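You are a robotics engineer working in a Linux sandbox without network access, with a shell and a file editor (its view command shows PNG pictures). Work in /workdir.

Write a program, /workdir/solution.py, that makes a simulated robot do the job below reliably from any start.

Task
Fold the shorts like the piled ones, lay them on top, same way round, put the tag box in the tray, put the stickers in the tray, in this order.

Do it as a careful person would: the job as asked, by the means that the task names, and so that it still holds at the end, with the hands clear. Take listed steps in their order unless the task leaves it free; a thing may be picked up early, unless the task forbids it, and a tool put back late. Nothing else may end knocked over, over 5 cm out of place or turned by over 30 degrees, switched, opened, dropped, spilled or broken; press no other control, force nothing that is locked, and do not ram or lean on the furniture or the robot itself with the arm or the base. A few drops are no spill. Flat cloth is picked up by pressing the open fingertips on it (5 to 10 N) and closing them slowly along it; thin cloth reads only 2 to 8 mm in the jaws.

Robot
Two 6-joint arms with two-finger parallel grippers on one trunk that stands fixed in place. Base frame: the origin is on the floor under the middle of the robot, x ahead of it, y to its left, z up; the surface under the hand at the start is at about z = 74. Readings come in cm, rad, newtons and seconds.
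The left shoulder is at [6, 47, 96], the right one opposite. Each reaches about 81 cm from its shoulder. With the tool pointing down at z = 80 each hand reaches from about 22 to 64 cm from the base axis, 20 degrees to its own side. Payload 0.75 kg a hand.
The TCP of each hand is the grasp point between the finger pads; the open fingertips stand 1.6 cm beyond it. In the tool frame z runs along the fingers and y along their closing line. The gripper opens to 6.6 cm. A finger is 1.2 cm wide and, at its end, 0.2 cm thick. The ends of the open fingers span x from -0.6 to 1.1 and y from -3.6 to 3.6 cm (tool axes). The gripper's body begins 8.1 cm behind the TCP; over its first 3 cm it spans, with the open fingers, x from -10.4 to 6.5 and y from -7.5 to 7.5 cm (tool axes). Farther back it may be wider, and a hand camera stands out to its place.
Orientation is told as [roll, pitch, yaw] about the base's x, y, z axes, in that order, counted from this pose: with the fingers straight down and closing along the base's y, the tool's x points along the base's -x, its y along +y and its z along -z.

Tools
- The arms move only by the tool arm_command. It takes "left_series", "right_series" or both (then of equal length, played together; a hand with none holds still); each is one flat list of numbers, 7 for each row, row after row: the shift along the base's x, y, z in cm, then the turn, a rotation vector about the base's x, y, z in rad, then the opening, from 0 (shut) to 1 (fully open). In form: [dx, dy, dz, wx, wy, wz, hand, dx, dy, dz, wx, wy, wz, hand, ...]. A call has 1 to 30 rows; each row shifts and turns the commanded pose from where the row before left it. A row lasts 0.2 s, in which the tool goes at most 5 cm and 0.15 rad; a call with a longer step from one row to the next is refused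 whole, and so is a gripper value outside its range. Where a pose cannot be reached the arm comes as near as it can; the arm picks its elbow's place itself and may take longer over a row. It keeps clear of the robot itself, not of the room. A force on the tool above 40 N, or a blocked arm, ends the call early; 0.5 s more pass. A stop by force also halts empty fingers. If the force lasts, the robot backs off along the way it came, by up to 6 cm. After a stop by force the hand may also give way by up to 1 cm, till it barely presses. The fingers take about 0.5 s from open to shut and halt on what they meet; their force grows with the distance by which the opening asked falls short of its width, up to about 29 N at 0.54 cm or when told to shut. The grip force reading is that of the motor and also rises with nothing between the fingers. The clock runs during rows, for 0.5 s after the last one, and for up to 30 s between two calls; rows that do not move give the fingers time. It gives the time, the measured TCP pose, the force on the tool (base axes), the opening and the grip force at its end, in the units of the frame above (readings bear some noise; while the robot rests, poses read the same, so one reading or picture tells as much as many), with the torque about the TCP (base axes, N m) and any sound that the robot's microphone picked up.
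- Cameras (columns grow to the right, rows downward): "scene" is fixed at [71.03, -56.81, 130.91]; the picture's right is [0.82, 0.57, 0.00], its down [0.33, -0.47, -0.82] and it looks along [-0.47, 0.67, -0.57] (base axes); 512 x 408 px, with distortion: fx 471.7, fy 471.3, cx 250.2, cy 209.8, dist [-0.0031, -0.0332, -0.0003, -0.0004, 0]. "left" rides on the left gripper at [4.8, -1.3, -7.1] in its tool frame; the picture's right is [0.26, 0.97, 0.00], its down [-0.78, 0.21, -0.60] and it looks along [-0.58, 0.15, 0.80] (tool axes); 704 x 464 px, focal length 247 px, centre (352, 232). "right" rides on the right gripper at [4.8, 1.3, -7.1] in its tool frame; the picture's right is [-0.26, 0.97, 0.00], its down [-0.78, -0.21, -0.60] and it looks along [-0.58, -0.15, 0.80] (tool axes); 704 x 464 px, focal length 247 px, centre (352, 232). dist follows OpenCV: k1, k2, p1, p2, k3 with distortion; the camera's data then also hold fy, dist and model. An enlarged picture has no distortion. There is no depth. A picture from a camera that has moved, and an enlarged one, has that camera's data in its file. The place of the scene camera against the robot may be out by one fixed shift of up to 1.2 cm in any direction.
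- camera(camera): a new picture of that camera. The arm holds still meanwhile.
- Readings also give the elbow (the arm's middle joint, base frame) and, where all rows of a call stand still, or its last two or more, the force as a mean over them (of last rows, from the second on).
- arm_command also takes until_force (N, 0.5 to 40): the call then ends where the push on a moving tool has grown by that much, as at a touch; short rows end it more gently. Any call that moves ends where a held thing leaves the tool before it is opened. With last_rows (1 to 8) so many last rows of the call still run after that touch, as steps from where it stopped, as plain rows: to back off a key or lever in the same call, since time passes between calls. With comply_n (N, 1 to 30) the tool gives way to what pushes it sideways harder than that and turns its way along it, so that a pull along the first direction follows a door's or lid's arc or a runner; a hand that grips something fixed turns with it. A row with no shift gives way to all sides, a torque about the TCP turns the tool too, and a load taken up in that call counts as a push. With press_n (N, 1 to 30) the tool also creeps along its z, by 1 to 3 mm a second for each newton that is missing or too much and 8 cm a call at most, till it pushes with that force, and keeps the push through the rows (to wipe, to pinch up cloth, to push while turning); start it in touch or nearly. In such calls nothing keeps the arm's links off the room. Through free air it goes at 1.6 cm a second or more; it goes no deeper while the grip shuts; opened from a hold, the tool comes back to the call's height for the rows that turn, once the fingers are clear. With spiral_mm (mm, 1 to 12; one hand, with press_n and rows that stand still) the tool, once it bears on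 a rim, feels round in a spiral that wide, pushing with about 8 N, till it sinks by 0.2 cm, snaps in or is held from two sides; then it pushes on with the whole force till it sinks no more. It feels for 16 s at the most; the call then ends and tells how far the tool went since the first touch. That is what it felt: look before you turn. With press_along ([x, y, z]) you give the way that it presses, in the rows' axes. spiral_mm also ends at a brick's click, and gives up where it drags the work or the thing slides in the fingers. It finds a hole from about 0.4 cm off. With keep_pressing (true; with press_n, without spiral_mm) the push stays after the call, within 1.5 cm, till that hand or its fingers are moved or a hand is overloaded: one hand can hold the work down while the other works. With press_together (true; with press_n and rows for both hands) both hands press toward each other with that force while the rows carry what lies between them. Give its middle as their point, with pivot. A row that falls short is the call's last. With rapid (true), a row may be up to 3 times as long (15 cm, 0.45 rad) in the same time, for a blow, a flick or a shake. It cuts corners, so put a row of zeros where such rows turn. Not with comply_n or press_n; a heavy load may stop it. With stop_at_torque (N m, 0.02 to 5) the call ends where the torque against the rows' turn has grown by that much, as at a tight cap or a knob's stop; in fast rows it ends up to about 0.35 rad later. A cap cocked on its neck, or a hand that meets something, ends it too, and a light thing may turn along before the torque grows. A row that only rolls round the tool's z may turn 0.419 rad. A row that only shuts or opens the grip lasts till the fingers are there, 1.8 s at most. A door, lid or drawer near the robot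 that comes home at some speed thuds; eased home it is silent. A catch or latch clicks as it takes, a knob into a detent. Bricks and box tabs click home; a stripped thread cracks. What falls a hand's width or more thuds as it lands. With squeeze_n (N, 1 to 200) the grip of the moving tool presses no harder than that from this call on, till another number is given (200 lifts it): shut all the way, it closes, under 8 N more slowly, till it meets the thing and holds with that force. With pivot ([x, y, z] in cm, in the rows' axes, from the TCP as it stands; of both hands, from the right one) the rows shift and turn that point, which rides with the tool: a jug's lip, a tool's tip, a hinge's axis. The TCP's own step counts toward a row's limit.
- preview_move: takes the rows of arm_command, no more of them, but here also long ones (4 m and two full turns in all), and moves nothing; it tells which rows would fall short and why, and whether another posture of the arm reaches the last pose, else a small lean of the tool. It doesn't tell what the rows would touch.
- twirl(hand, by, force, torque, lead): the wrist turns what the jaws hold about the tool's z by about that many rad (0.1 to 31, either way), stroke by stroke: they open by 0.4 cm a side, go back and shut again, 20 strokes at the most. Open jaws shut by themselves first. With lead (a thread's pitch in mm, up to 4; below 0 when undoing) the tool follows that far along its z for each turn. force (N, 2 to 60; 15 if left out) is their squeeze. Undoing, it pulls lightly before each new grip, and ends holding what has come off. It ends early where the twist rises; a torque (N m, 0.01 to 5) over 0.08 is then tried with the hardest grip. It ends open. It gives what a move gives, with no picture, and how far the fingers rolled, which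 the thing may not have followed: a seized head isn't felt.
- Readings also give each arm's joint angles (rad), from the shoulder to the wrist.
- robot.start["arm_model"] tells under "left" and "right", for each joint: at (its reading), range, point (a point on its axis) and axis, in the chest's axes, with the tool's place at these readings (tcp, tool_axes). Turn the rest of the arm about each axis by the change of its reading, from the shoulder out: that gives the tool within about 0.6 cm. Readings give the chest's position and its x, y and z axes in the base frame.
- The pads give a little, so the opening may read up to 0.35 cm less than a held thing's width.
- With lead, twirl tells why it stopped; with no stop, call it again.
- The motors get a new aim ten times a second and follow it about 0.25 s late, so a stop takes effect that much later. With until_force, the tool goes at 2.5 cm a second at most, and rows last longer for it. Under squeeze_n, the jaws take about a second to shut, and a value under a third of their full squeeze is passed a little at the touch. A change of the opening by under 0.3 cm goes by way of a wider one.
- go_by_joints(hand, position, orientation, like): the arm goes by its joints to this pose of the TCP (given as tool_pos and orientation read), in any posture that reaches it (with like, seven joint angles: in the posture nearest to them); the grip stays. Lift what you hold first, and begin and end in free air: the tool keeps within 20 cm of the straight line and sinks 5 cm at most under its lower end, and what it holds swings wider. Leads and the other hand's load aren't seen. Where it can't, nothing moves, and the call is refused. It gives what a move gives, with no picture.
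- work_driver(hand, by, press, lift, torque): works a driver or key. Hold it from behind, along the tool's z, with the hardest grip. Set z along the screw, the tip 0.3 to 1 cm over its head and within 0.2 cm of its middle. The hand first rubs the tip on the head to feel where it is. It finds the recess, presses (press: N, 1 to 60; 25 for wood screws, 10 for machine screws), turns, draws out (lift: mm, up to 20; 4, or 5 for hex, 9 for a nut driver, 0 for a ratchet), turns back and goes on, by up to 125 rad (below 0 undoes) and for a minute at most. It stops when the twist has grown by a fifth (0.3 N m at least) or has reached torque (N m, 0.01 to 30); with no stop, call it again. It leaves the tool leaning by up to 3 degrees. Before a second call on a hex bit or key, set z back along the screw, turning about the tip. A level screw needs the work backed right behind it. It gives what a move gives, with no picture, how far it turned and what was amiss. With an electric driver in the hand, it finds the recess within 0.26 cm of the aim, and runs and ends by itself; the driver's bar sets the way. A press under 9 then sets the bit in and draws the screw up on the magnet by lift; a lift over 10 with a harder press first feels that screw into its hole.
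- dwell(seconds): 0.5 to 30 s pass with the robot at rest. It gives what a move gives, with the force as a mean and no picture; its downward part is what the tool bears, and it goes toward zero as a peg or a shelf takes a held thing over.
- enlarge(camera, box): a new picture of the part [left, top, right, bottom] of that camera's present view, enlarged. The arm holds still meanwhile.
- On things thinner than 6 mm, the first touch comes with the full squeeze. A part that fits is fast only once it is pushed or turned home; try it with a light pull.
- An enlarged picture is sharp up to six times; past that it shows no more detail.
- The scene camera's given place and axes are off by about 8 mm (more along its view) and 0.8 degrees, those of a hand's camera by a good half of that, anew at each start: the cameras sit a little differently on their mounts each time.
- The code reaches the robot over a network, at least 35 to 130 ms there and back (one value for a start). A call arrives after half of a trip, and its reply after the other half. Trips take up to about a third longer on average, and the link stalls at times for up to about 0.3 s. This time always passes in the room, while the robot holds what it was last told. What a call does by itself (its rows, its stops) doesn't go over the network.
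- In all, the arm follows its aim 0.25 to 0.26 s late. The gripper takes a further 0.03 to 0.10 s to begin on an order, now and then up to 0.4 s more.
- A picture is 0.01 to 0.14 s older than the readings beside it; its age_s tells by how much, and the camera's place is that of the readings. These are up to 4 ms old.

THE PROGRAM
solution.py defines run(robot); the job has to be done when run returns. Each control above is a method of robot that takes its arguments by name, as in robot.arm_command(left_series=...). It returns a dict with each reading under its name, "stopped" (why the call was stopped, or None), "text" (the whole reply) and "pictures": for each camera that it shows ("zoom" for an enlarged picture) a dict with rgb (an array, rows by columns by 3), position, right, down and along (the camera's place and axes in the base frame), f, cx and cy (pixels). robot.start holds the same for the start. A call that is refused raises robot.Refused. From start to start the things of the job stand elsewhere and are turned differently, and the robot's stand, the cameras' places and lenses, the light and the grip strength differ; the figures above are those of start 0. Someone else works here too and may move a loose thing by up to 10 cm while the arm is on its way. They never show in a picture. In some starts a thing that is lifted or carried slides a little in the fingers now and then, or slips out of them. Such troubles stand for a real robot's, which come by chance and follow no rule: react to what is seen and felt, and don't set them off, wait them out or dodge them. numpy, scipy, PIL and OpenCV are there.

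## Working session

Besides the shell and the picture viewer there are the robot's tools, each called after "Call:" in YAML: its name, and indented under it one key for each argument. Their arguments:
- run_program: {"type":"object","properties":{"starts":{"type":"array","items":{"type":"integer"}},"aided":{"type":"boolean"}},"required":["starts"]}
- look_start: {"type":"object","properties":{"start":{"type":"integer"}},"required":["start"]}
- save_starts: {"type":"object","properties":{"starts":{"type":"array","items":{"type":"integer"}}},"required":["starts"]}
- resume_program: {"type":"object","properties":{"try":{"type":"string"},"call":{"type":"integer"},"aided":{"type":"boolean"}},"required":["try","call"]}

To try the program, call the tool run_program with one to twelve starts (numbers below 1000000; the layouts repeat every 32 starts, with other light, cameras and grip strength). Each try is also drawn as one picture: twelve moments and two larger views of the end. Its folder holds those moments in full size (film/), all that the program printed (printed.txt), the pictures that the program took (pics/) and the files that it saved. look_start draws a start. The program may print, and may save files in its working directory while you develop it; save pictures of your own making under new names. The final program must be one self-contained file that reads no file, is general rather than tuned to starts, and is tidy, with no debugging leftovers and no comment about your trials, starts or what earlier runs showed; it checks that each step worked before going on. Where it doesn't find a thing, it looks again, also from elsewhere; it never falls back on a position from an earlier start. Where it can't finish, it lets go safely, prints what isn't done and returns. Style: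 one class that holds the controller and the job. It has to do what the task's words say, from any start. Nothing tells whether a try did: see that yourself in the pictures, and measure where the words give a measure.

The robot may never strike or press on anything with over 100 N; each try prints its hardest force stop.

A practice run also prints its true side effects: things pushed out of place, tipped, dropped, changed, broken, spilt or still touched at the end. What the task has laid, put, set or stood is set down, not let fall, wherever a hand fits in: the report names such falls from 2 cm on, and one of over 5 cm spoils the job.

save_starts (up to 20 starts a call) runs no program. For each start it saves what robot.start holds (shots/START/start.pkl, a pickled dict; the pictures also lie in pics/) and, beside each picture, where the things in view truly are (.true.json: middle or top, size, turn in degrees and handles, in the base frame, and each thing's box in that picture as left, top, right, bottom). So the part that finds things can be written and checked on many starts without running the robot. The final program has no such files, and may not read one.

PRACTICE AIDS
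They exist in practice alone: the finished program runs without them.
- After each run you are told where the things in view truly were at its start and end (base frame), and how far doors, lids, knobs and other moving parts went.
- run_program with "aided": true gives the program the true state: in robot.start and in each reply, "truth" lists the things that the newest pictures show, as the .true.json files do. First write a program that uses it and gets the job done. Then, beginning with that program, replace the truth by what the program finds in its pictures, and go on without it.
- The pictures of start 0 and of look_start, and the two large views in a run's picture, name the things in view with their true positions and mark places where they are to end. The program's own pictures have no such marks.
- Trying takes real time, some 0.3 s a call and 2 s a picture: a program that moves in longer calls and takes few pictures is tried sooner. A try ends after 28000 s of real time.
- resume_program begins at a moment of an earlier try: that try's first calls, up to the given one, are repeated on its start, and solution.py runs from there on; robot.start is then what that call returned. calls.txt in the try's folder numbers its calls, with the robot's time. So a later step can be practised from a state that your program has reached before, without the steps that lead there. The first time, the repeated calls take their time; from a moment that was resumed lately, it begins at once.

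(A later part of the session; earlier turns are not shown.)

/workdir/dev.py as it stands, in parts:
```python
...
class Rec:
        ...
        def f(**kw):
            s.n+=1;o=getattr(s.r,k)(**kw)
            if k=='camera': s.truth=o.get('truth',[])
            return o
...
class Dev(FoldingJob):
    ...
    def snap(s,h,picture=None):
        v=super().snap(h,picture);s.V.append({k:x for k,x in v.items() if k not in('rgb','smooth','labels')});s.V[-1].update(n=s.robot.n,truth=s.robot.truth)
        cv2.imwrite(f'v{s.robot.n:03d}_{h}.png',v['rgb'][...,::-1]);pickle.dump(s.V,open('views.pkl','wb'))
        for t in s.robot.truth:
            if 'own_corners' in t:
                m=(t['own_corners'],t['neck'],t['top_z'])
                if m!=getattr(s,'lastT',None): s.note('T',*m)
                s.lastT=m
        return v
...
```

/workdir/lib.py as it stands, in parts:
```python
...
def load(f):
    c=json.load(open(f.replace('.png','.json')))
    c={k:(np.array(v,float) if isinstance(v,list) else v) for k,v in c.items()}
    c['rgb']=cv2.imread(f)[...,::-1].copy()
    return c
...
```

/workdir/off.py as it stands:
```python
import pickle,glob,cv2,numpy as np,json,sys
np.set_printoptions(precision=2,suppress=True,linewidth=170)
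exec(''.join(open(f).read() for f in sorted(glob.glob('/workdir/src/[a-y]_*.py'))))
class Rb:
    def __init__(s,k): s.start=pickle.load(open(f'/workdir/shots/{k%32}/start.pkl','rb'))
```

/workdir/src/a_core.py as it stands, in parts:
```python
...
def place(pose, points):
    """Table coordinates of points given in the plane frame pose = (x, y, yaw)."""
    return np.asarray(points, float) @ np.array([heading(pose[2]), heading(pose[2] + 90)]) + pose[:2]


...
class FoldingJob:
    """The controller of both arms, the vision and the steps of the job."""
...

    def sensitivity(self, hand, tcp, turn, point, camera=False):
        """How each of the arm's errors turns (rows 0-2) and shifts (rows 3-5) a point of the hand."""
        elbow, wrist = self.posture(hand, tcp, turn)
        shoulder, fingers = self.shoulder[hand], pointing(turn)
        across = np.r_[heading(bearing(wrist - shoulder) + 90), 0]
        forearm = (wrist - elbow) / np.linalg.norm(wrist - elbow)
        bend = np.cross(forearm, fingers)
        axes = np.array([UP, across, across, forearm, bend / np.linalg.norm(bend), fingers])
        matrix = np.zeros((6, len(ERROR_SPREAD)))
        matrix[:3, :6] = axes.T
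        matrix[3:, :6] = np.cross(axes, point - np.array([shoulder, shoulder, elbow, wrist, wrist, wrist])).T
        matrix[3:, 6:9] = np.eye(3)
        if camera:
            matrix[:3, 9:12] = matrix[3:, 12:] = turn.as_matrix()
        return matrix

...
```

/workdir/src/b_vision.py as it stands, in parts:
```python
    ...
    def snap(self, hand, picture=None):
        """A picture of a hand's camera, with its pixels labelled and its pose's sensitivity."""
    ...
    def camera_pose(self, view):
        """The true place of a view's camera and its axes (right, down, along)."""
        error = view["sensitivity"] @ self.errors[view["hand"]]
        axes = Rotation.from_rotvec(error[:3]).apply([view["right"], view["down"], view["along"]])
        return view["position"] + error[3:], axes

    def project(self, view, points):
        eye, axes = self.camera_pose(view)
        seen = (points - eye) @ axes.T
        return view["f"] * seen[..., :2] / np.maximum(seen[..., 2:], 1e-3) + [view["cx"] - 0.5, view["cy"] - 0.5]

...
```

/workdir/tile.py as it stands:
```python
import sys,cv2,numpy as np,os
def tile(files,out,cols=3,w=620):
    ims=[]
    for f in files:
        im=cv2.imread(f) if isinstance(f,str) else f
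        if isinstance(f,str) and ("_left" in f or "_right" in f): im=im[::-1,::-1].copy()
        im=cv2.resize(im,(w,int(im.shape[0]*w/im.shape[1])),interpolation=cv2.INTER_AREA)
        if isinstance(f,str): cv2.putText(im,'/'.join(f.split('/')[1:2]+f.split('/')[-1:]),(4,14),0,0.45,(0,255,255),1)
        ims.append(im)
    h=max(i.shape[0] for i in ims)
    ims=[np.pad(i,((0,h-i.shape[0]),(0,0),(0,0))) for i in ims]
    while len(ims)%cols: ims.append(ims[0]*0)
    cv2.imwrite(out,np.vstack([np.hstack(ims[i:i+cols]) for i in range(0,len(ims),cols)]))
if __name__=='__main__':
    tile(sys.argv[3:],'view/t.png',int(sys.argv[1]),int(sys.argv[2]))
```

Call:
run_program:
  starts: [0,1,2,6,8,10,12,14,26,28]
  aided: true

```text
start 0: the program ran to its end; ended at 179 s after 126 calls; force stops 0; side effects: none; picture: runs/017_start0/film.png
truly, at the start (base frame, cm): red shorts middle [48.8, -23.0, 74.3], its own corners (two of the hem, then the upper outer ends) [[25.0, 8.7, 74.6], [25.0, -54.7, 74.6], [73.0, -42.8, 74.7], [72.9, -3.5, 75.1]], the middle of its top edge [73.0, -23.0, 74.2], 100% lying open; tag box middle [33.8, 28.2, 75.4], turned 61.0 degrees; order tray top [48.0, 21.0, 74.4], turned -90.0 degrees; stickers middle [29.5, 12.9, 75.3], turned 176.0 degrees; tray middle [48.0, 21.0, 76.0], turned -90.0 degrees
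truly, at the end (base frame, cm): red shorts middle [46.5, -38.0, 74.5], its own corners (two of the hem, then the upper outer ends) [[26.1, -52.9, 77.4], [23.7, -55.5, 74.3], [71.4, -42.4, 74.4], [69.3, -44.6, 75.1]], the middle of its top edge [70.3, -25.5, 76.4], 51% lying open; tag box middle [33.8, 28.2, 75.4], turned 61.0 degrees; order tray top [48.0, 21.0, 74.4], turned -90.0 degrees; stickers middle [29.5, 12.9, 75.3], turned 176.0 degrees; tray middle [48.0, 21.0, 76.0], turned -90.0 degrees

start 1: the program ran to its end; ended at 48 s after 39 calls; force stops 0; side effects: none; picture: runs/017_start1/film.png
truly, at the start (base frame, cm): red shorts middle [53.8, -28.0, 74.3], its own corners (two of the hem, then the upper outer ends) [[30.0, 3.7, 74.6], [30.0, -59.7, 74.6], [78.0, -47.8, 74.7], [77.9, -8.5, 75.1]], the middle of its top edge [78.0, -28.0, 74.2], 100% lying open; tag box middle [31.6, 14.6, 75.4], turned 27.0 degrees; order tray top [53.0, 16.0, 74.4], turned -90.0 degrees; stickers middle [40.9, 11.5, 75.3], turned 91.0 degrees; tray middle [53.0, 16.0, 76.0], turned -90.0 degrees
truly, at the end (base frame, cm): red shorts middle [53.8, -28.0, 74.3], its own corners (two of the hem, then the upper outer ends) [[30.0, 3.7, 74.6], [30.0, -59.7, 74.6], [78.0, -47.8, 74.7], [77.9, -8.5, 75.1]], the middle of its top edge [78.0, -28.0, 74.2], 100% lying open; tag box middle [31.6, 14.6, 75.4], turned 27.0 degrees; order tray top [53.0, 16.0, 74.4], turned -90.0 degrees; stickers middle [40.9, 11.5, 75.3], turned 91.0 degrees

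start 2: the program ran to its end; ended at 186 s after 126 calls; force stops 0; side effects: none; picture: runs/017_start2/film.png
truly, at the start (base frame, cm): red shorts middle [53.8, -18.0, 74.3], its own corners (two of the hem, then the upper outer ends) [[30.0, 13.7, 74.6], [30.0, -49.7, 74.6], [78.0, -37.8, 74.7], [77.9, 1.5, 75.1]], the middle of its top edge [78.0, -18.0, 74.2], 100% lying open; tag box middle [37.5, 40.2, 75.4], turned -27.0 degrees; order tray top [53.0, 26.0, 74.4], turned -90.0 degrees; stickers middle [34.8, 24.2, 75.3], turned 170.0 degrees; tray middle [53.0, 26.0, 76.0], turned -90.0 degrees
truly, at the end (base frame, cm): red shorts middle [53.4, -32.1, 74.6], its own corners (two of the hem, then the upper outer ends) [[34.0, -47.7, 77.2], [29.8, -49.0, 74.2], [77.4, -36.8, 74.5], [76.2, -38.5, 76.3]], the middle of its top edge [77.4, -19.3, 76.2], 51% lying open; tag box middle [37.5, 40.2, 75.4], turned -27.0 degrees; order tray top [53.0, 26.0, 74.4], turned -90.0 degrees; stickers middle [34.8, 24.2, 75.3], turned 170.0 degrees; tray middle [53.0, 26.0, 76.0], turned -90.0 degrees

start 6: the program ran to its end; ended at 46 s after 39 calls; force stops 0; side effects: none; picture: runs/017_start6/film.png
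truly, at the start (base frame, cm): red shorts middle [48.8, -28.0, 74.3], its own corners (two of the hem, then the upper outer ends) [[25.0, 3.7, 74.6], [25.0, -59.7, 74.6], [73.0, -47.8, 74.7], [72.9, -8.5, 75.1]], the middle of its top edge [73.0, -28.0, 74.2], 100% lying open; tag box middle [28.0, 17.7, 75.4], turned -173.0 degrees; order tray top [48.0, 16.0, 74.4], turned -90.0 degrees; stickers middle [27.2, 8.2, 75.3], turned 4.0 degrees; tray middle [48.0, 16.0, 76.0], turned -90.0 degrees
truly, at the end (base frame, cm): red shorts middle [48.8, -28.0, 74.3], its own corners (two of the hem, then the upper outer ends) [[25.0, 3.7, 74.6], [25.0, -59.7, 74.6], [73.0, -47.8, 74.7], [72.9, -8.5, 75.1]], the middle of its top edge [73.0, -28.0, 74.2], 100% lying open; tag box middle [28.0, 17.7, 75.4], turned -173.0 degrees; order tray top [48.0, 16.0, 74.4], turned -90.0 degrees; stickers middle [27.2, 8.2, 75.3], turned 4.0 degrees

start 8: the program ran to its end; ended at 147 s after 109 calls; force stops 0; side effects: none; picture: runs/017_start8/film.png
truly, at the start (base frame, cm): red shorts middle [43.8, -33.0, 74.3], its own corners (two of the hem, then the upper outer ends) [[20.0, -1.3, 74.6], [20.0, -64.7, 74.6], [68.0, -52.8, 74.7], [67.9, -13.5, 75.1]], the middle of its top edge [68.0, -33.0, 74.2], 100% lying open; tag box middle [28.0, 23.1, 75.4], turned 15.0 degrees; order tray top [43.0, 11.0, 74.4], turned -90.0 degrees; stickers middle [24.3, 9.8, 75.3], turned -157.0 degrees; tray middle [43.0, 11.0, 76.0], turned -90.0 degrees
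truly, at the end (base frame, cm): red shorts middle [48.0, -47.8, 74.6], its own corners (two of the hem, then the upper outer ends) [[24.0, -64.3, 75.6], [24.8, -63.8, 74.1], [72.6, -51.6, 74.4], [70.2, -55.8, 76.0]], the middle of its top edge [72.0, -37.4, 76.3], 53% lying open; tag box middle [28.0, 23.1, 75.4], turned 15.0 degrees; order tray top [43.0, 11.0, 74.4], turned -90.0 degrees; stickers middle [24.3, 9.8, 75.3], turned -157.0 degrees

start 10: the program ran to its end; ended at 156 s after 112 calls; force stops 0; side effects: none; picture: runs/017_start10/film.png
truly, at the start (base frame, cm): red shorts middle [48.8, -33.0, 74.3], its own corners (two of the hem, then the upper outer ends) [[25.0, -1.3, 74.6], [25.0, -64.7, 74.6], [73.0, -52.8, 74.7], [72.9, -13.5, 75.1]], the middle of its top edge [73.0, -33.0, 74.2], 100% lying open; tag box middle [39.6, 23.3, 75.4], turned 172.0 degrees; order tray top [48.0, 11.0, 74.4], turned -90.0 degrees; stickers middle [35.1, 5.8, 75.3], turned 36.0 degrees; tray middle [48.0, 11.0, 76.0], turned -90.0 degrees
truly, at the end (base frame, cm): red shorts middle [46.4, -49.3, 74.5], its own corners (two of the hem, then the upper outer ends) [[24.9, -63.5, 77.3], [24.5, -67.8, 74.2], [71.5, -52.4, 74.4], [69.0, -54.7, 75.3]], the middle of its top edge [69.4, -35.3, 76.4], 51% lying open; tag box middle [39.6, 23.3, 75.4], turned 172.0 degrees; order tray top [48.0, 11.0, 74.4], turned -90.0 degrees; stickers middle [35.1, 5.8, 75.3], turned 36.0 degrees

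start 12: the program ran to its end; ended at 153 s after 107 calls; force stops 0; side effects: none; picture: runs/017_start12/film.png
truly, at the start (base frame, cm): red shorts middle [48.8, -33.0, 74.3], its own corners (two of the hem, then the upper outer ends) [[25.0, -1.3, 74.6], [25.0, -64.7, 74.6], [73.0, -52.8, 74.7], [72.9, -13.5, 75.1]], the middle of its top edge [73.0, -33.0, 74.2], 100% lying open; tag box middle [37.1, 26.2, 75.4], turned 78.0 degrees; order tray top [48.0, 11.0, 74.4], turned -90.0 degrees; stickers middle [30.8, 8.0, 75.3], turned -66.0 degrees; tray middle [48.0, 11.0, 76.0], turned -90.0 degrees
truly, at the end (base frame, cm): red shorts middle [46.3, -49.0, 74.5], its own corners (two of the hem, then the upper outer ends) [[27.4, -63.6, 77.5], [24.5, -68.2, 74.2], [71.4, -52.8, 74.4], [69.4, -53.8, 75.6]], the middle of its top edge [69.6, -34.9, 76.2], 52% lying open; tag box middle [37.1, 26.2, 75.4], turned 78.0 degrees; order tray top [48.0, 11.0, 74.4], turned -90.0 degrees; stickers middle [30.8, 8.0, 75.3], turned -66.0 degrees

start 14: the program ran to its end; ended at 47 s after 39 calls; force stops 0; side effects: none; picture: runs/017_start14/film.png
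truly, at the start (base frame, cm): red shorts middle [48.8, -38.0, 74.3], its own corners (two of the hem, then the upper outer ends) [[25.0, -6.3, 74.6], [25.0, -69.7, 74.6], [73.0, -57.8, 74.7], [72.9, -18.5, 75.1]], the middle of its top edge [73.0, -38.0, 74.2], 100% lying open; tag box middle [33.0, 21.7, 75.4], turned 142.0 degrees; order tray top [48.0, 6.0, 74.4], turned -90.0 degrees; stickers middle [34.6, -0.9, 75.3], turned 122.0 degrees; tray middle [48.0, 6.0, 76.0], turned -90.0 degrees
truly, at the end (base frame, cm): red shorts middle [48.8, -38.0, 74.3], its own corners (two of the hem, then the upper outer ends) [[25.0, -6.3, 74.6], [25.0, -69.7, 74.6], [73.0, -57.8, 74.7], [72.9, -18.5, 75.1]], the middle of its top edge [73.0, -38.0, 74.2], 100% lying open; tag box middle [33.0, 21.7, 75.4], turned 142.0 degrees; order tray top [48.0, 6.0, 74.4], turned -90.0 degrees; stickers middle [34.6, -0.9, 75.3], turned 122.0 degrees

start 26: the program ran to its end; ended at 135 s after 91 calls; force stops 0; side effects: none; picture: runs/017_start26/film.png
truly, at the start (base frame, cm): red shorts middle [48.8, -38.0, 74.3], its own corners (two of the hem, then the upper outer ends) [[25.0, -6.3, 74.6], [25.0, -69.7, 74.6], [73.0, -57.8, 74.7], [72.9, -18.5, 75.1]], the middle of its top edge [73.0, -38.0, 74.2], 100% lying open; tag box middle [34.4, 12.5, 75.4], turned 113.0 degrees; order tray top [48.0, 6.0, 74.4], turned -90.0 degrees; stickers middle [32.5, 2.0, 75.3], turned 33.0 degrees; tray middle [48.0, 6.0, 76.0], turned -90.0 degrees
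truly, at the end (base frame, cm): red shorts middle [48.6, -53.7, 74.5], its own corners (two of the hem, then the upper outer ends) [[28.9, -69.0, 77.2], [26.2, -71.1, 74.2], [73.6, -57.1, 74.4], [71.3, -61.0, 75.6]], the middle of its top edge [72.3, -42.0, 76.5], 52% lying open; tag box middle [34.4, 12.5, 75.4], turned 113.0 degrees; order tray top [48.0, 6.0, 74.4], turned -90.0 degrees; stickers middle [32.5, 2.0, 75.3], turned 33.0 degrees

start 28: the program ran to its end; ended at 168 s after 128 calls; force stops 0; side effects: none; picture: runs/017_start28/film.png
truly, at the start (base frame, cm): red shorts middle [43.8, -18.0, 74.3], its own corners (two of the hem, then the upper outer ends) [[20.0, 13.7, 74.6], [20.0, -49.7, 74.6], [68.0, -37.8, 74.7], [67.9, 1.5, 75.0]], the middle of its top edge [68.0, -18.0, 74.2], 100% lying open; tag box middle [23.8, 18.0, 75.4], turned -86.0 degrees; order tray top [43.0, 26.0, 74.4], turned -90.0 degrees; stickers middle [27.6, 40.4, 75.3], turned 147.0 degrees; tray middle [43.0, 26.0, 76.0], turned -90.0 degrees
truly, at the end (base frame, cm): red shorts middle [46.9, -32.8, 74.6], its own corners (two of the hem, then the upper outer ends) [[27.4, -47.2, 77.4], [24.8, -51.0, 74.2], [72.0, -36.5, 74.4], [69.6, -38.7, 75.1]], the middle of its top edge [70.2, -19.6, 76.5], 51% lying open; tag box middle [23.8, 18.0, 75.4], turned -86.0 degrees; order tray top [43.0, 26.0, 74.4], turned -90.0 degrees; stickers middle [27.6, 40.4, 75.3], turned 147.0 degrees; tray middle [43.0, 26.0, 76.0], turned -90.0 degrees
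```

```bash
cd /workdir; grep -h "Error" runs/017_*/log.txt; grep -h STOP runs/017_*/log.txt | cut -c1-200 | head; grep -v "  \. " runs/017_start2/log.txt | cut -c1-170
cat >> off.py <<'E'
from tile import tile
def loadrun(name,n=None):
    k=int(name.split('start')[1]);j=FoldingJob(Rb(k));d=f'/workdir/runs/{name}/'
    S=sorted(glob.glob(d+'state*.pkl'),key=lambda f:int(f.split('state')[1][:-4]))
    j.__dict__.update(pickle.load(open(S[-1] if n is None else d+f'state{n}.pkl','rb')));j.note=print
    j.V=pickle.load(open(d+'views.pkl','rb'));j.dir=d;return j
def getview(j,v):
    s=v['sensitivity'];w=j.snap(v['hand'],dict(v,rgb=cv2.imread(j.dir+f"v{v['n']:03d}_{v['hand']}.png")[...,::-1].copy()));w['sensitivity']=s;return w
def ortho(j,views,c,size=(60,60),h=1,s=7,label=''):
    X,Y=np.meshgrid(c[0]+size[0]/2-np.arange(int(size[0]*s))/s,c[1]+size[1]/2-np.arange(int(size[1]*s))/s,indexing='ij')
    out=np.zeros(X.shape+(3,),np.uint8);done=np.zeros(X.shape,bool)
    for v in views:
        v=getview(j,v) if 'rgb' not in v else v;uv=np.clip(j.project(v,np.stack([X,Y,X*0+74+h],-1)),-9,9999).astype(np.float32)
        im=cv2.remap(v['rgb'],uv,None,cv2.INTER_CUBIC);ok=cv2.remap(cv2.erode(cv2.morphologyEx((v['labels']>0).astype(np.uint8),cv2.MORPH_CLOSE,np.ones((9,9))),np.ones((7,7))),uv,None,cv2.INTER_NEAREST)>0
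        out[ok&~done]=im[ok&~done];done|=ok
    out=out[...,::-1].copy();cv2.putText(out,label,(3,14),0,0.5,(0,255,255),1)
    return out,lambda P:np.int32(np.c_[(c[1]+size[1]/2-np.array(P)[:,1])*s,(c[0]+size[0]/2-np.array(P)[:,0])*s])
def shortsT(v): return ([t for t in v['truth'] if 'own_corners' in t] or [None])[0]
E
cat > last.py <<'E'
from off import *
ims=[]
for d in sorted(glob.glob(f'runs/{sys.argv[1]}*')):
    j=loadrun(d[5:])
    if not hasattr(j,'outline'): continue
    T=shortsT(j.V[-1]);c=(j.outline.max(0)+j.outline.min(0))/2
    im,px=ortho(j,[j.V[i] for i in(-2,-1,-4,-3)],c,(int(sys.argv[2]),int(sys.argv[3])),float(sys.argv[4]),8,d[5:]);ims.append(im)
    if T:
        for p,col in zip(px(T['own_corners']+[T['neck']]),[(0,255,0),(255,0,0),(255,0,0),(0,255,0),(0,255,255)]): cv2.circle(im,tuple(p),3,col,-1)
tile(ims,'view/t.png',min(len(ims),4),ims[0].shape[1])
E
python3 last.py 017 58 46 1.2
```

```text
[39] STOP None right hand out of reach, approached as far as the arm can: row 10 (row 10: joint 5 at its end (1 is at the shoulder); short by 0.5 cm and 0.017 rad)
[0] T [[30.0, 13.7, 74.6], [30.0, -49.7, 74.6], [78.0, -37.8, 74.7], [77.9, 1.5, 75.1]] [78.0, -18.0, 74.2] 75.8
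[38] cal 0.07 43726 [array([-1.1,  0.2, -0.3,  4.1, -0.2,  2.5]), array([ 0.4,  0.1,  0.1, -1.5, -0.3, -0.2])]
[46] shorts [ 30.2 -17.9   0.1] 47.43 31.75 19.63 pile [ 43.8 -66.1  -1.3] [26.5 29.3]
[46] ===== survey 57.1
[57] T [[24.8, 13.2, 60.6], [24.8, -49.1, 60.4], [59.9, -38.2, 74.5], [60.1, 1.3, 75.0]] [60.1, -18.2, 74.2] 75.7
[63] near [ 12.7 -17.9   0.1] [ 12.5 -17.9  -0.2]
[63] ===== bring_waist_near 82.1
[73] T [[36.8, 5.5, 74.9], [24.7, -48.4, 60.7], [60.1, -36.5, 74.7], [59.3, -33.9, 80.9]] [60.1, -17.8, 75.1] 82.7
[77] T [[37.5, 4.3, 74.9], [24.8, -48.2, 60.6], [60.3, -36.9, 74.4], [60.4, -36.2, 75.5]] [60.1, -18.0, 75.0] 77.6
[81] T [[37.5, 4.3, 74.9], [24.7, -48.3, 60.6], [60.2, -36.9, 74.5], [60.1, -35.7, 76.2]] [60.2, -18.0, 75.0] 77.5
[87] half [ 12.7 -16.9  -0.1] [ 12.6 -48.7  60.1 -36.6] A [37.8  4.1]
[87] ===== fold_waist 121.4
[98] T [[54.7, 4.3, 74.9], [29.3, -48.1, 74.2], [77.4, -36.9, 74.5], [77.3, -35.8, 76.2]] [77.4, -17.9, 74.9] 77.8
[104] half [ 33.5 -15.9   0.8] [ 34.  -47.6  81.2 -34.8] A [54.7  4.1]
[104] ===== bring_hem_back 145.5
[113] T [[37.6, -43.3, 80.4], [29.3, -48.1, 74.2], [77.4, -36.9, 74.5], [76.2, -36.7, 76.8]] [77.6, -18.2, 75.2] 82.8
[116] T [[36.6, -46.7, 75.3], [29.8, -49.0, 74.2], [77.4, -36.8, 74.5], [76.2, -38.5, 76.3]] [77.4, -19.3, 76.2] 77.9
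[120] T [[34.0, -47.7, 77.2], [29.8, -49.0, 74.2], [77.4, -36.8, 74.5], [76.2, -38.5, 76.3]] [77.4, -19.3, 76.2] 77.2
[126] folded half [ 30.1 -17.6  -1.3] [-2.8 -1.5 -0.4  0.3  0.7]
[126] ===== fold_leg 185.6
```

View /workdir/view/t.png

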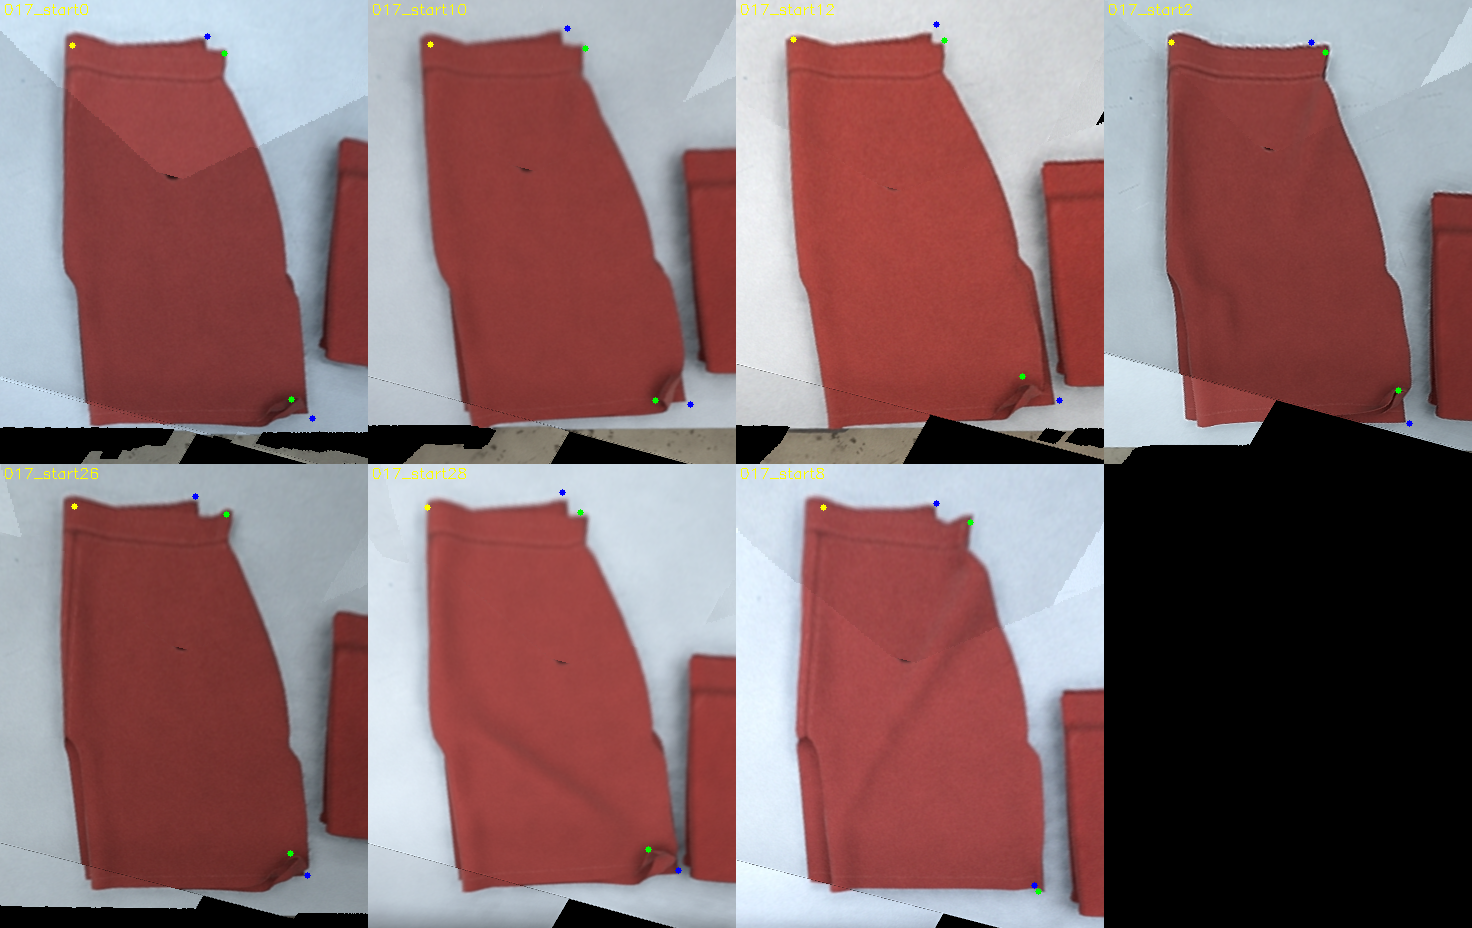

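```bash
cd /workdir && for k in 1 6 14; do tail -4 runs/017_start$k/log.txt | cut -c1-200|head -2; done; grep -h "shorts \[" runs/017_*/log.txt; for k in 8 26; do grep -v "  \. " runs/017_start$k/log.txt | tail -n +5| cut -c1-170; done; sed -n '/bring_hem_back/,$p' runs/017_start26/log.txt | grep "  \. " | cut -c1-130; python3 tile.py 4 440 runs/017_start2/v{073,077,113,116}_right.png $(python3 - <<'E'
import pickle
for k in (8,26):
    V=pickle.load(open(f'/workdir/runs/017_start{k}/views.pkl','rb'));N=[v['n'] for v in V]
    print(*[f'runs/017_start{k}/v{n:03d}_right.png' for n in N if n and n-2 not in N and n+2 not in N])
E
)
```

```text
Refused: row 1 steps farther than a row can; nothing moved
Refused: row 1 steps farther than a row can; nothing moved
Refused: row 1 steps farther than a row can; nothing moved
[47] shorts [ 25.6 -23.    0.1] 47.28 31.61 19.62 pile [ 42.7 -71.8  -6.3] [26.1 29.1]
[46] shorts [ 25.2 -32.8   0.6] 47.22 31.62 19.62 pile [ 42.5 -82.1   3.4] [26.8 29.7]
[46] shorts [ 24.3 -32.8   0.4] 47.62 31.63 19.63 pile [ 40.8 -81.5   3.8] [26.4 29.4]
[46] shorts [ 30.2 -17.9   0.1] 47.43 31.75 19.63 pile [ 43.8 -66.1  -1.3] [26.5 29.3]
[46] shorts [ 25.2 -38.1  -0.4] 47.47 31.5 19.62 pile [ 43.8 -87.7  -4.1] [26.5 29.5]
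[46] shorts [ 19.8 -18.2  -0.4] 47.59 31.88 19.74 pile [ 36.7 -66.2  -1.4] [26.6 29.2]
[46] shorts [ 20.1 -33.    0. ] 47.5 31.75 19.62 pile [ 35.1 -82.2   2.2] [26.5 29.6]
[46] ===== bring_waist_near 57.0
[55] T [[50.0, -9.7, 74.4], [21.3, -64.3, 74.4], [69.0, -51.4, 74.5], [66.5, -48.8, 80.6]] [68.0, -37.7, 76.4] 82.8
[60] T [[50.2, -10.8, 74.4], [21.3, -64.3, 74.4], [69.0, -51.5, 74.2], [67.1, -50.9, 75.3]] [68.1, -37.6, 76.4] 77.3
[64] T [[50.2, -10.8, 74.4], [21.3, -64.3, 74.4], [69.0, -51.5, 74.3], [67.7, -52.4, 76.5]] [68.1, -37.5, 76.4] 77.1
[70] half [ 20.9 -32.4   1. ] [ 21.5 -64.1  68.8 -51.1] A [ 49.7 -11.6]
[70] ===== fold_waist 91.3
[81] T [[53.8, -11.2, 74.4], [24.7, -63.3, 74.2], [72.7, -51.6, 74.3], [71.4, -52.6, 76.5]] [71.9, -37.6, 76.4] 77.0
[87] half [ 25.2 -31.4  -0.5] [ 24.9 -63.1  72.5 -51.4] A [ 53.8 -11.7]
[87] ===== bring_hem_back 113.9
[96] T [[26.1, -59.3, 81.8], [24.7, -63.3, 74.2], [72.6, -51.7, 74.4], [70.3, -55.7, 76.0]] [72.1, -37.4, 76.3] 83.1
[99] T [[24.4, -62.6, 76.3], [24.7, -63.8, 74.2], [72.6, -51.6, 74.4], [70.2, -55.8, 76.0]] [72.0, -37.4, 76.3] 77.7
[103] T [[24.0, -64.3, 75.6], [24.8, -63.8, 74.1], [72.6, -51.6, 74.4], [70.2, -55.8, 76.0]] [72.0, -37.4, 76.3] 76.7
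[109] folded half [ 25.  -33.3  -2.3] [-2.  -0.4  0.1  1.1  1.4]
[109] ===== fold_leg 147.1
[46] ===== bring_waist_near 59.2
[53] T [[53.3, -13.3, 74.4], [26.1, -69.5, 74.4], [73.8, -56.7, 74.5], [72.3, -55.2, 79.9]] [73.1, -41.3, 76.5] 81.7
[58] T [[54.0, -14.7, 74.3], [26.7, -69.6, 74.3], [74.4, -56.9, 74.2], [73.7, -57.0, 74.6]] [73.6, -41.5, 76.4] 76.6
[62] T [[54.0, -14.7, 74.3], [26.7, -69.7, 74.2], [74.2, -57.0, 74.3], [73.3, -58.1, 75.9]] [73.5, -41.5, 76.5] 76.7
[68] half [ 26.3 -37.9   0.7] [ 26.6 -69.4  74.  -57. ] A [ 53.7 -15.6]
[68] ===== fold_waist 98.2
[68] ===== bring_hem_back 98.2
[77] T [[32.0, -66.0, 79.8], [26.7, -69.7, 74.2], [74.2, -56.9, 74.4], [72.0, -60.4, 75.8]] [73.7, -41.4, 76.4] 82.3
[81] T [[30.2, -69.3, 74.9], [26.2, -71.1, 74.3], [73.6, -57.1, 74.4], [71.3, -61.1, 75.6]] [72.3, -42.0, 76.5] 77.3
[85] T [[28.9, -69.0, 77.2], [26.2, -71.1, 74.2], [73.6, -57.1, 74.4], [71.3, -61.0, 75.6]] [72.3, -42.0, 76.5] 77.2
[91] folded half [ 25.1 -39.8  -1.2] [-1.7 -0.5  0.1  0.5  1. ]
[91] ===== fold_leg 135.4
[69]   . r tip [ 53.2 -18.7  76.7] goal [ 53.3 -18.1  76.4] F [1.9, 1.1, 2.2] w 4.3  
[70]   . r tip [ 53.  -18.6  76. ] goal [ 53.3 -18.1  76.4] F [-10.2, -5.9, 1.7] w 4.3  
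[71]   . r tip [ 53.2 -18.2  76.2] goal [ 53.3 -18.1  76.4] F [-11.2, -6.3, 1.9] w 4.3  
[72]   . r tip [ 53.7 -17.9  74.6] goal [ 53.3 -18.1  74.6] F [-4.6, -3.6, 10.7] w 4.3 6 
[73]   . r tip [ 53.7 -17.9  74.6] goal [ 53.3 -18.1  74.6] F [-1.4, -1.3, 9.5] w 4.3 6 
[74]   . r tip [ 53.8 -17.8  74.5] goal [ 53.3 -18.1  74.5] F [-2.5, -1.7, 11.4] w 0.91 6 
[75]   . r tip [ 53.8 -17.8  74.6] goal [ 53.3 -18.1  74.5] F [-2.2, -1.7, 9.1] w 0.88  
[76]   . r tip [ 29.8 -65.7  81.3] goal [ 29.5 -66.1  81.4] F [1.4, -0.1, 2.9] w 0.7  
[78]   . r tip [ 28.4 -68.2  75.9] goal [ 28.1 -68.9  76. ] F [-1.6, 1.9, 2.4] w 0.66  
[79]   . r tip [ 28.  -68.6  75.8] goal [ 28.1 -68.9  76. ] F [-3.7, 4.1, 0.8] w 0.45  
[80]   . r tip [ 28.1 -68.8  76. ] goal [ 28.1 -68.9  76. ] F [-3.3, 5.1, 1.5] w 0.42  
[82]   . r tip [ 28.1 -68.9  76. ] goal [ 28.1 -68.9  76. ] F [-1.3, 0.9, -0.6] w 3.92  
[83]   . r tip [ 27.9 -68.9  85.2] goal [ 28.1 -68.9  86. ] F [-0.1, 1.1, -5.1] w 3.92  
[84]   . r tip [ 50.8 -62.6 109.5] goal [ 50.6 -62.1 110. ] F [-11.8, 4.3, -7.4] w 0.0  
[86]   . r tip [ 50.9 -62.6 109.1] goal [ 50.6 -62.1 110. ] F [8.4, -3.4, 4.6] w 6.58  
[88]   . r tip [ 37.4 -48.6 115.6] goal [ 36.6 -48.1 116. ] F [7.9, -0.9, 4.8] w 0.0  
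[90]   . r tip [ 37.4 -48.6 115.6] goal [ 36.6 -48.1 116. ] F [1.2, -1.2, 1.6] w 6.61  
```

View /workdir/view/t.png

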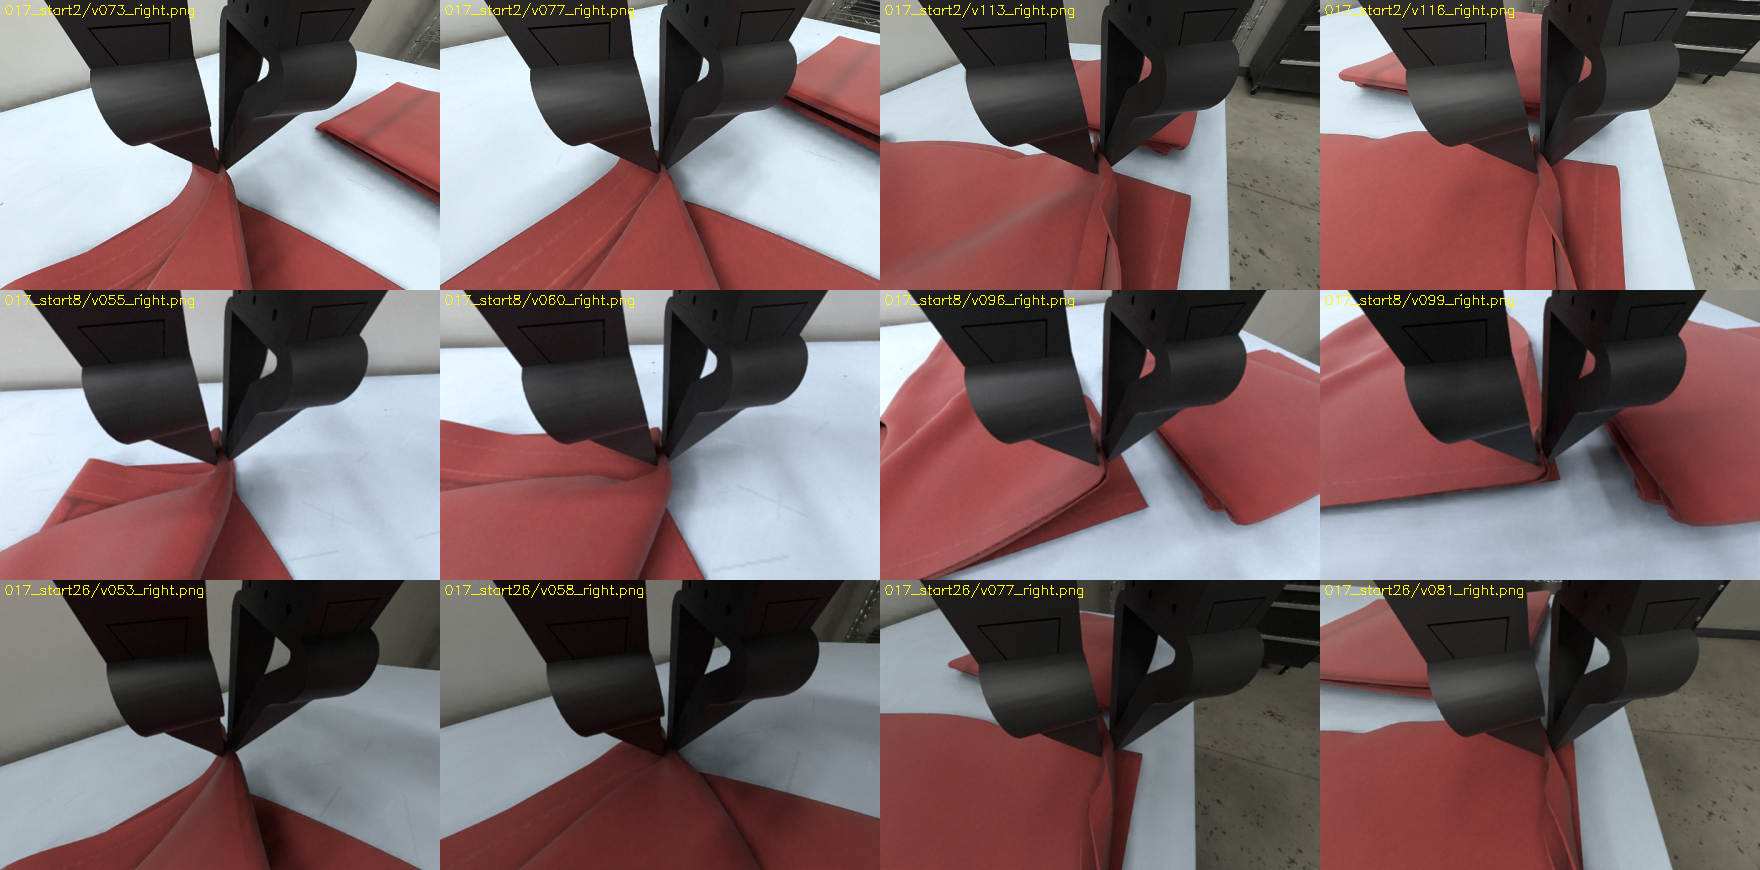

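```bash
cd /workdir && cat > t2.py <<'E'
from off import *
ims=[]
for k in(0,8):
    j=loadrun(f'017_start{k}');V=[v for v in j.V if v['hand']=='right' and v['n']<=47]
    for vs in(V[-6:-4],V[-4:-2],V[-2:]):
        im,px=ortho(j,vs,j.pile[:2],(38,42),3.2,12,str(j.camera_pose(vs[0])[0]));ims.append(im)
        for t in V[-1]['truth']:
            if 'folded' in t['name'] and t['centre'][2]>76:
                cv2.polylines(im,[px(place(np.r_[t['centre'][:2],t['yaw']],np.array([[1,1],[1,-1],[-1,-1],[-1,1]])*t['size'][:2]/2))],True,(0,255,0))
        cv2.polylines(im,[px(place(j.pile,j.pile_shape))],True,(255,0,0))
tile(ims,'view/t.png',3,504)
E
python3 t2.py
```

```text
(no output)
```

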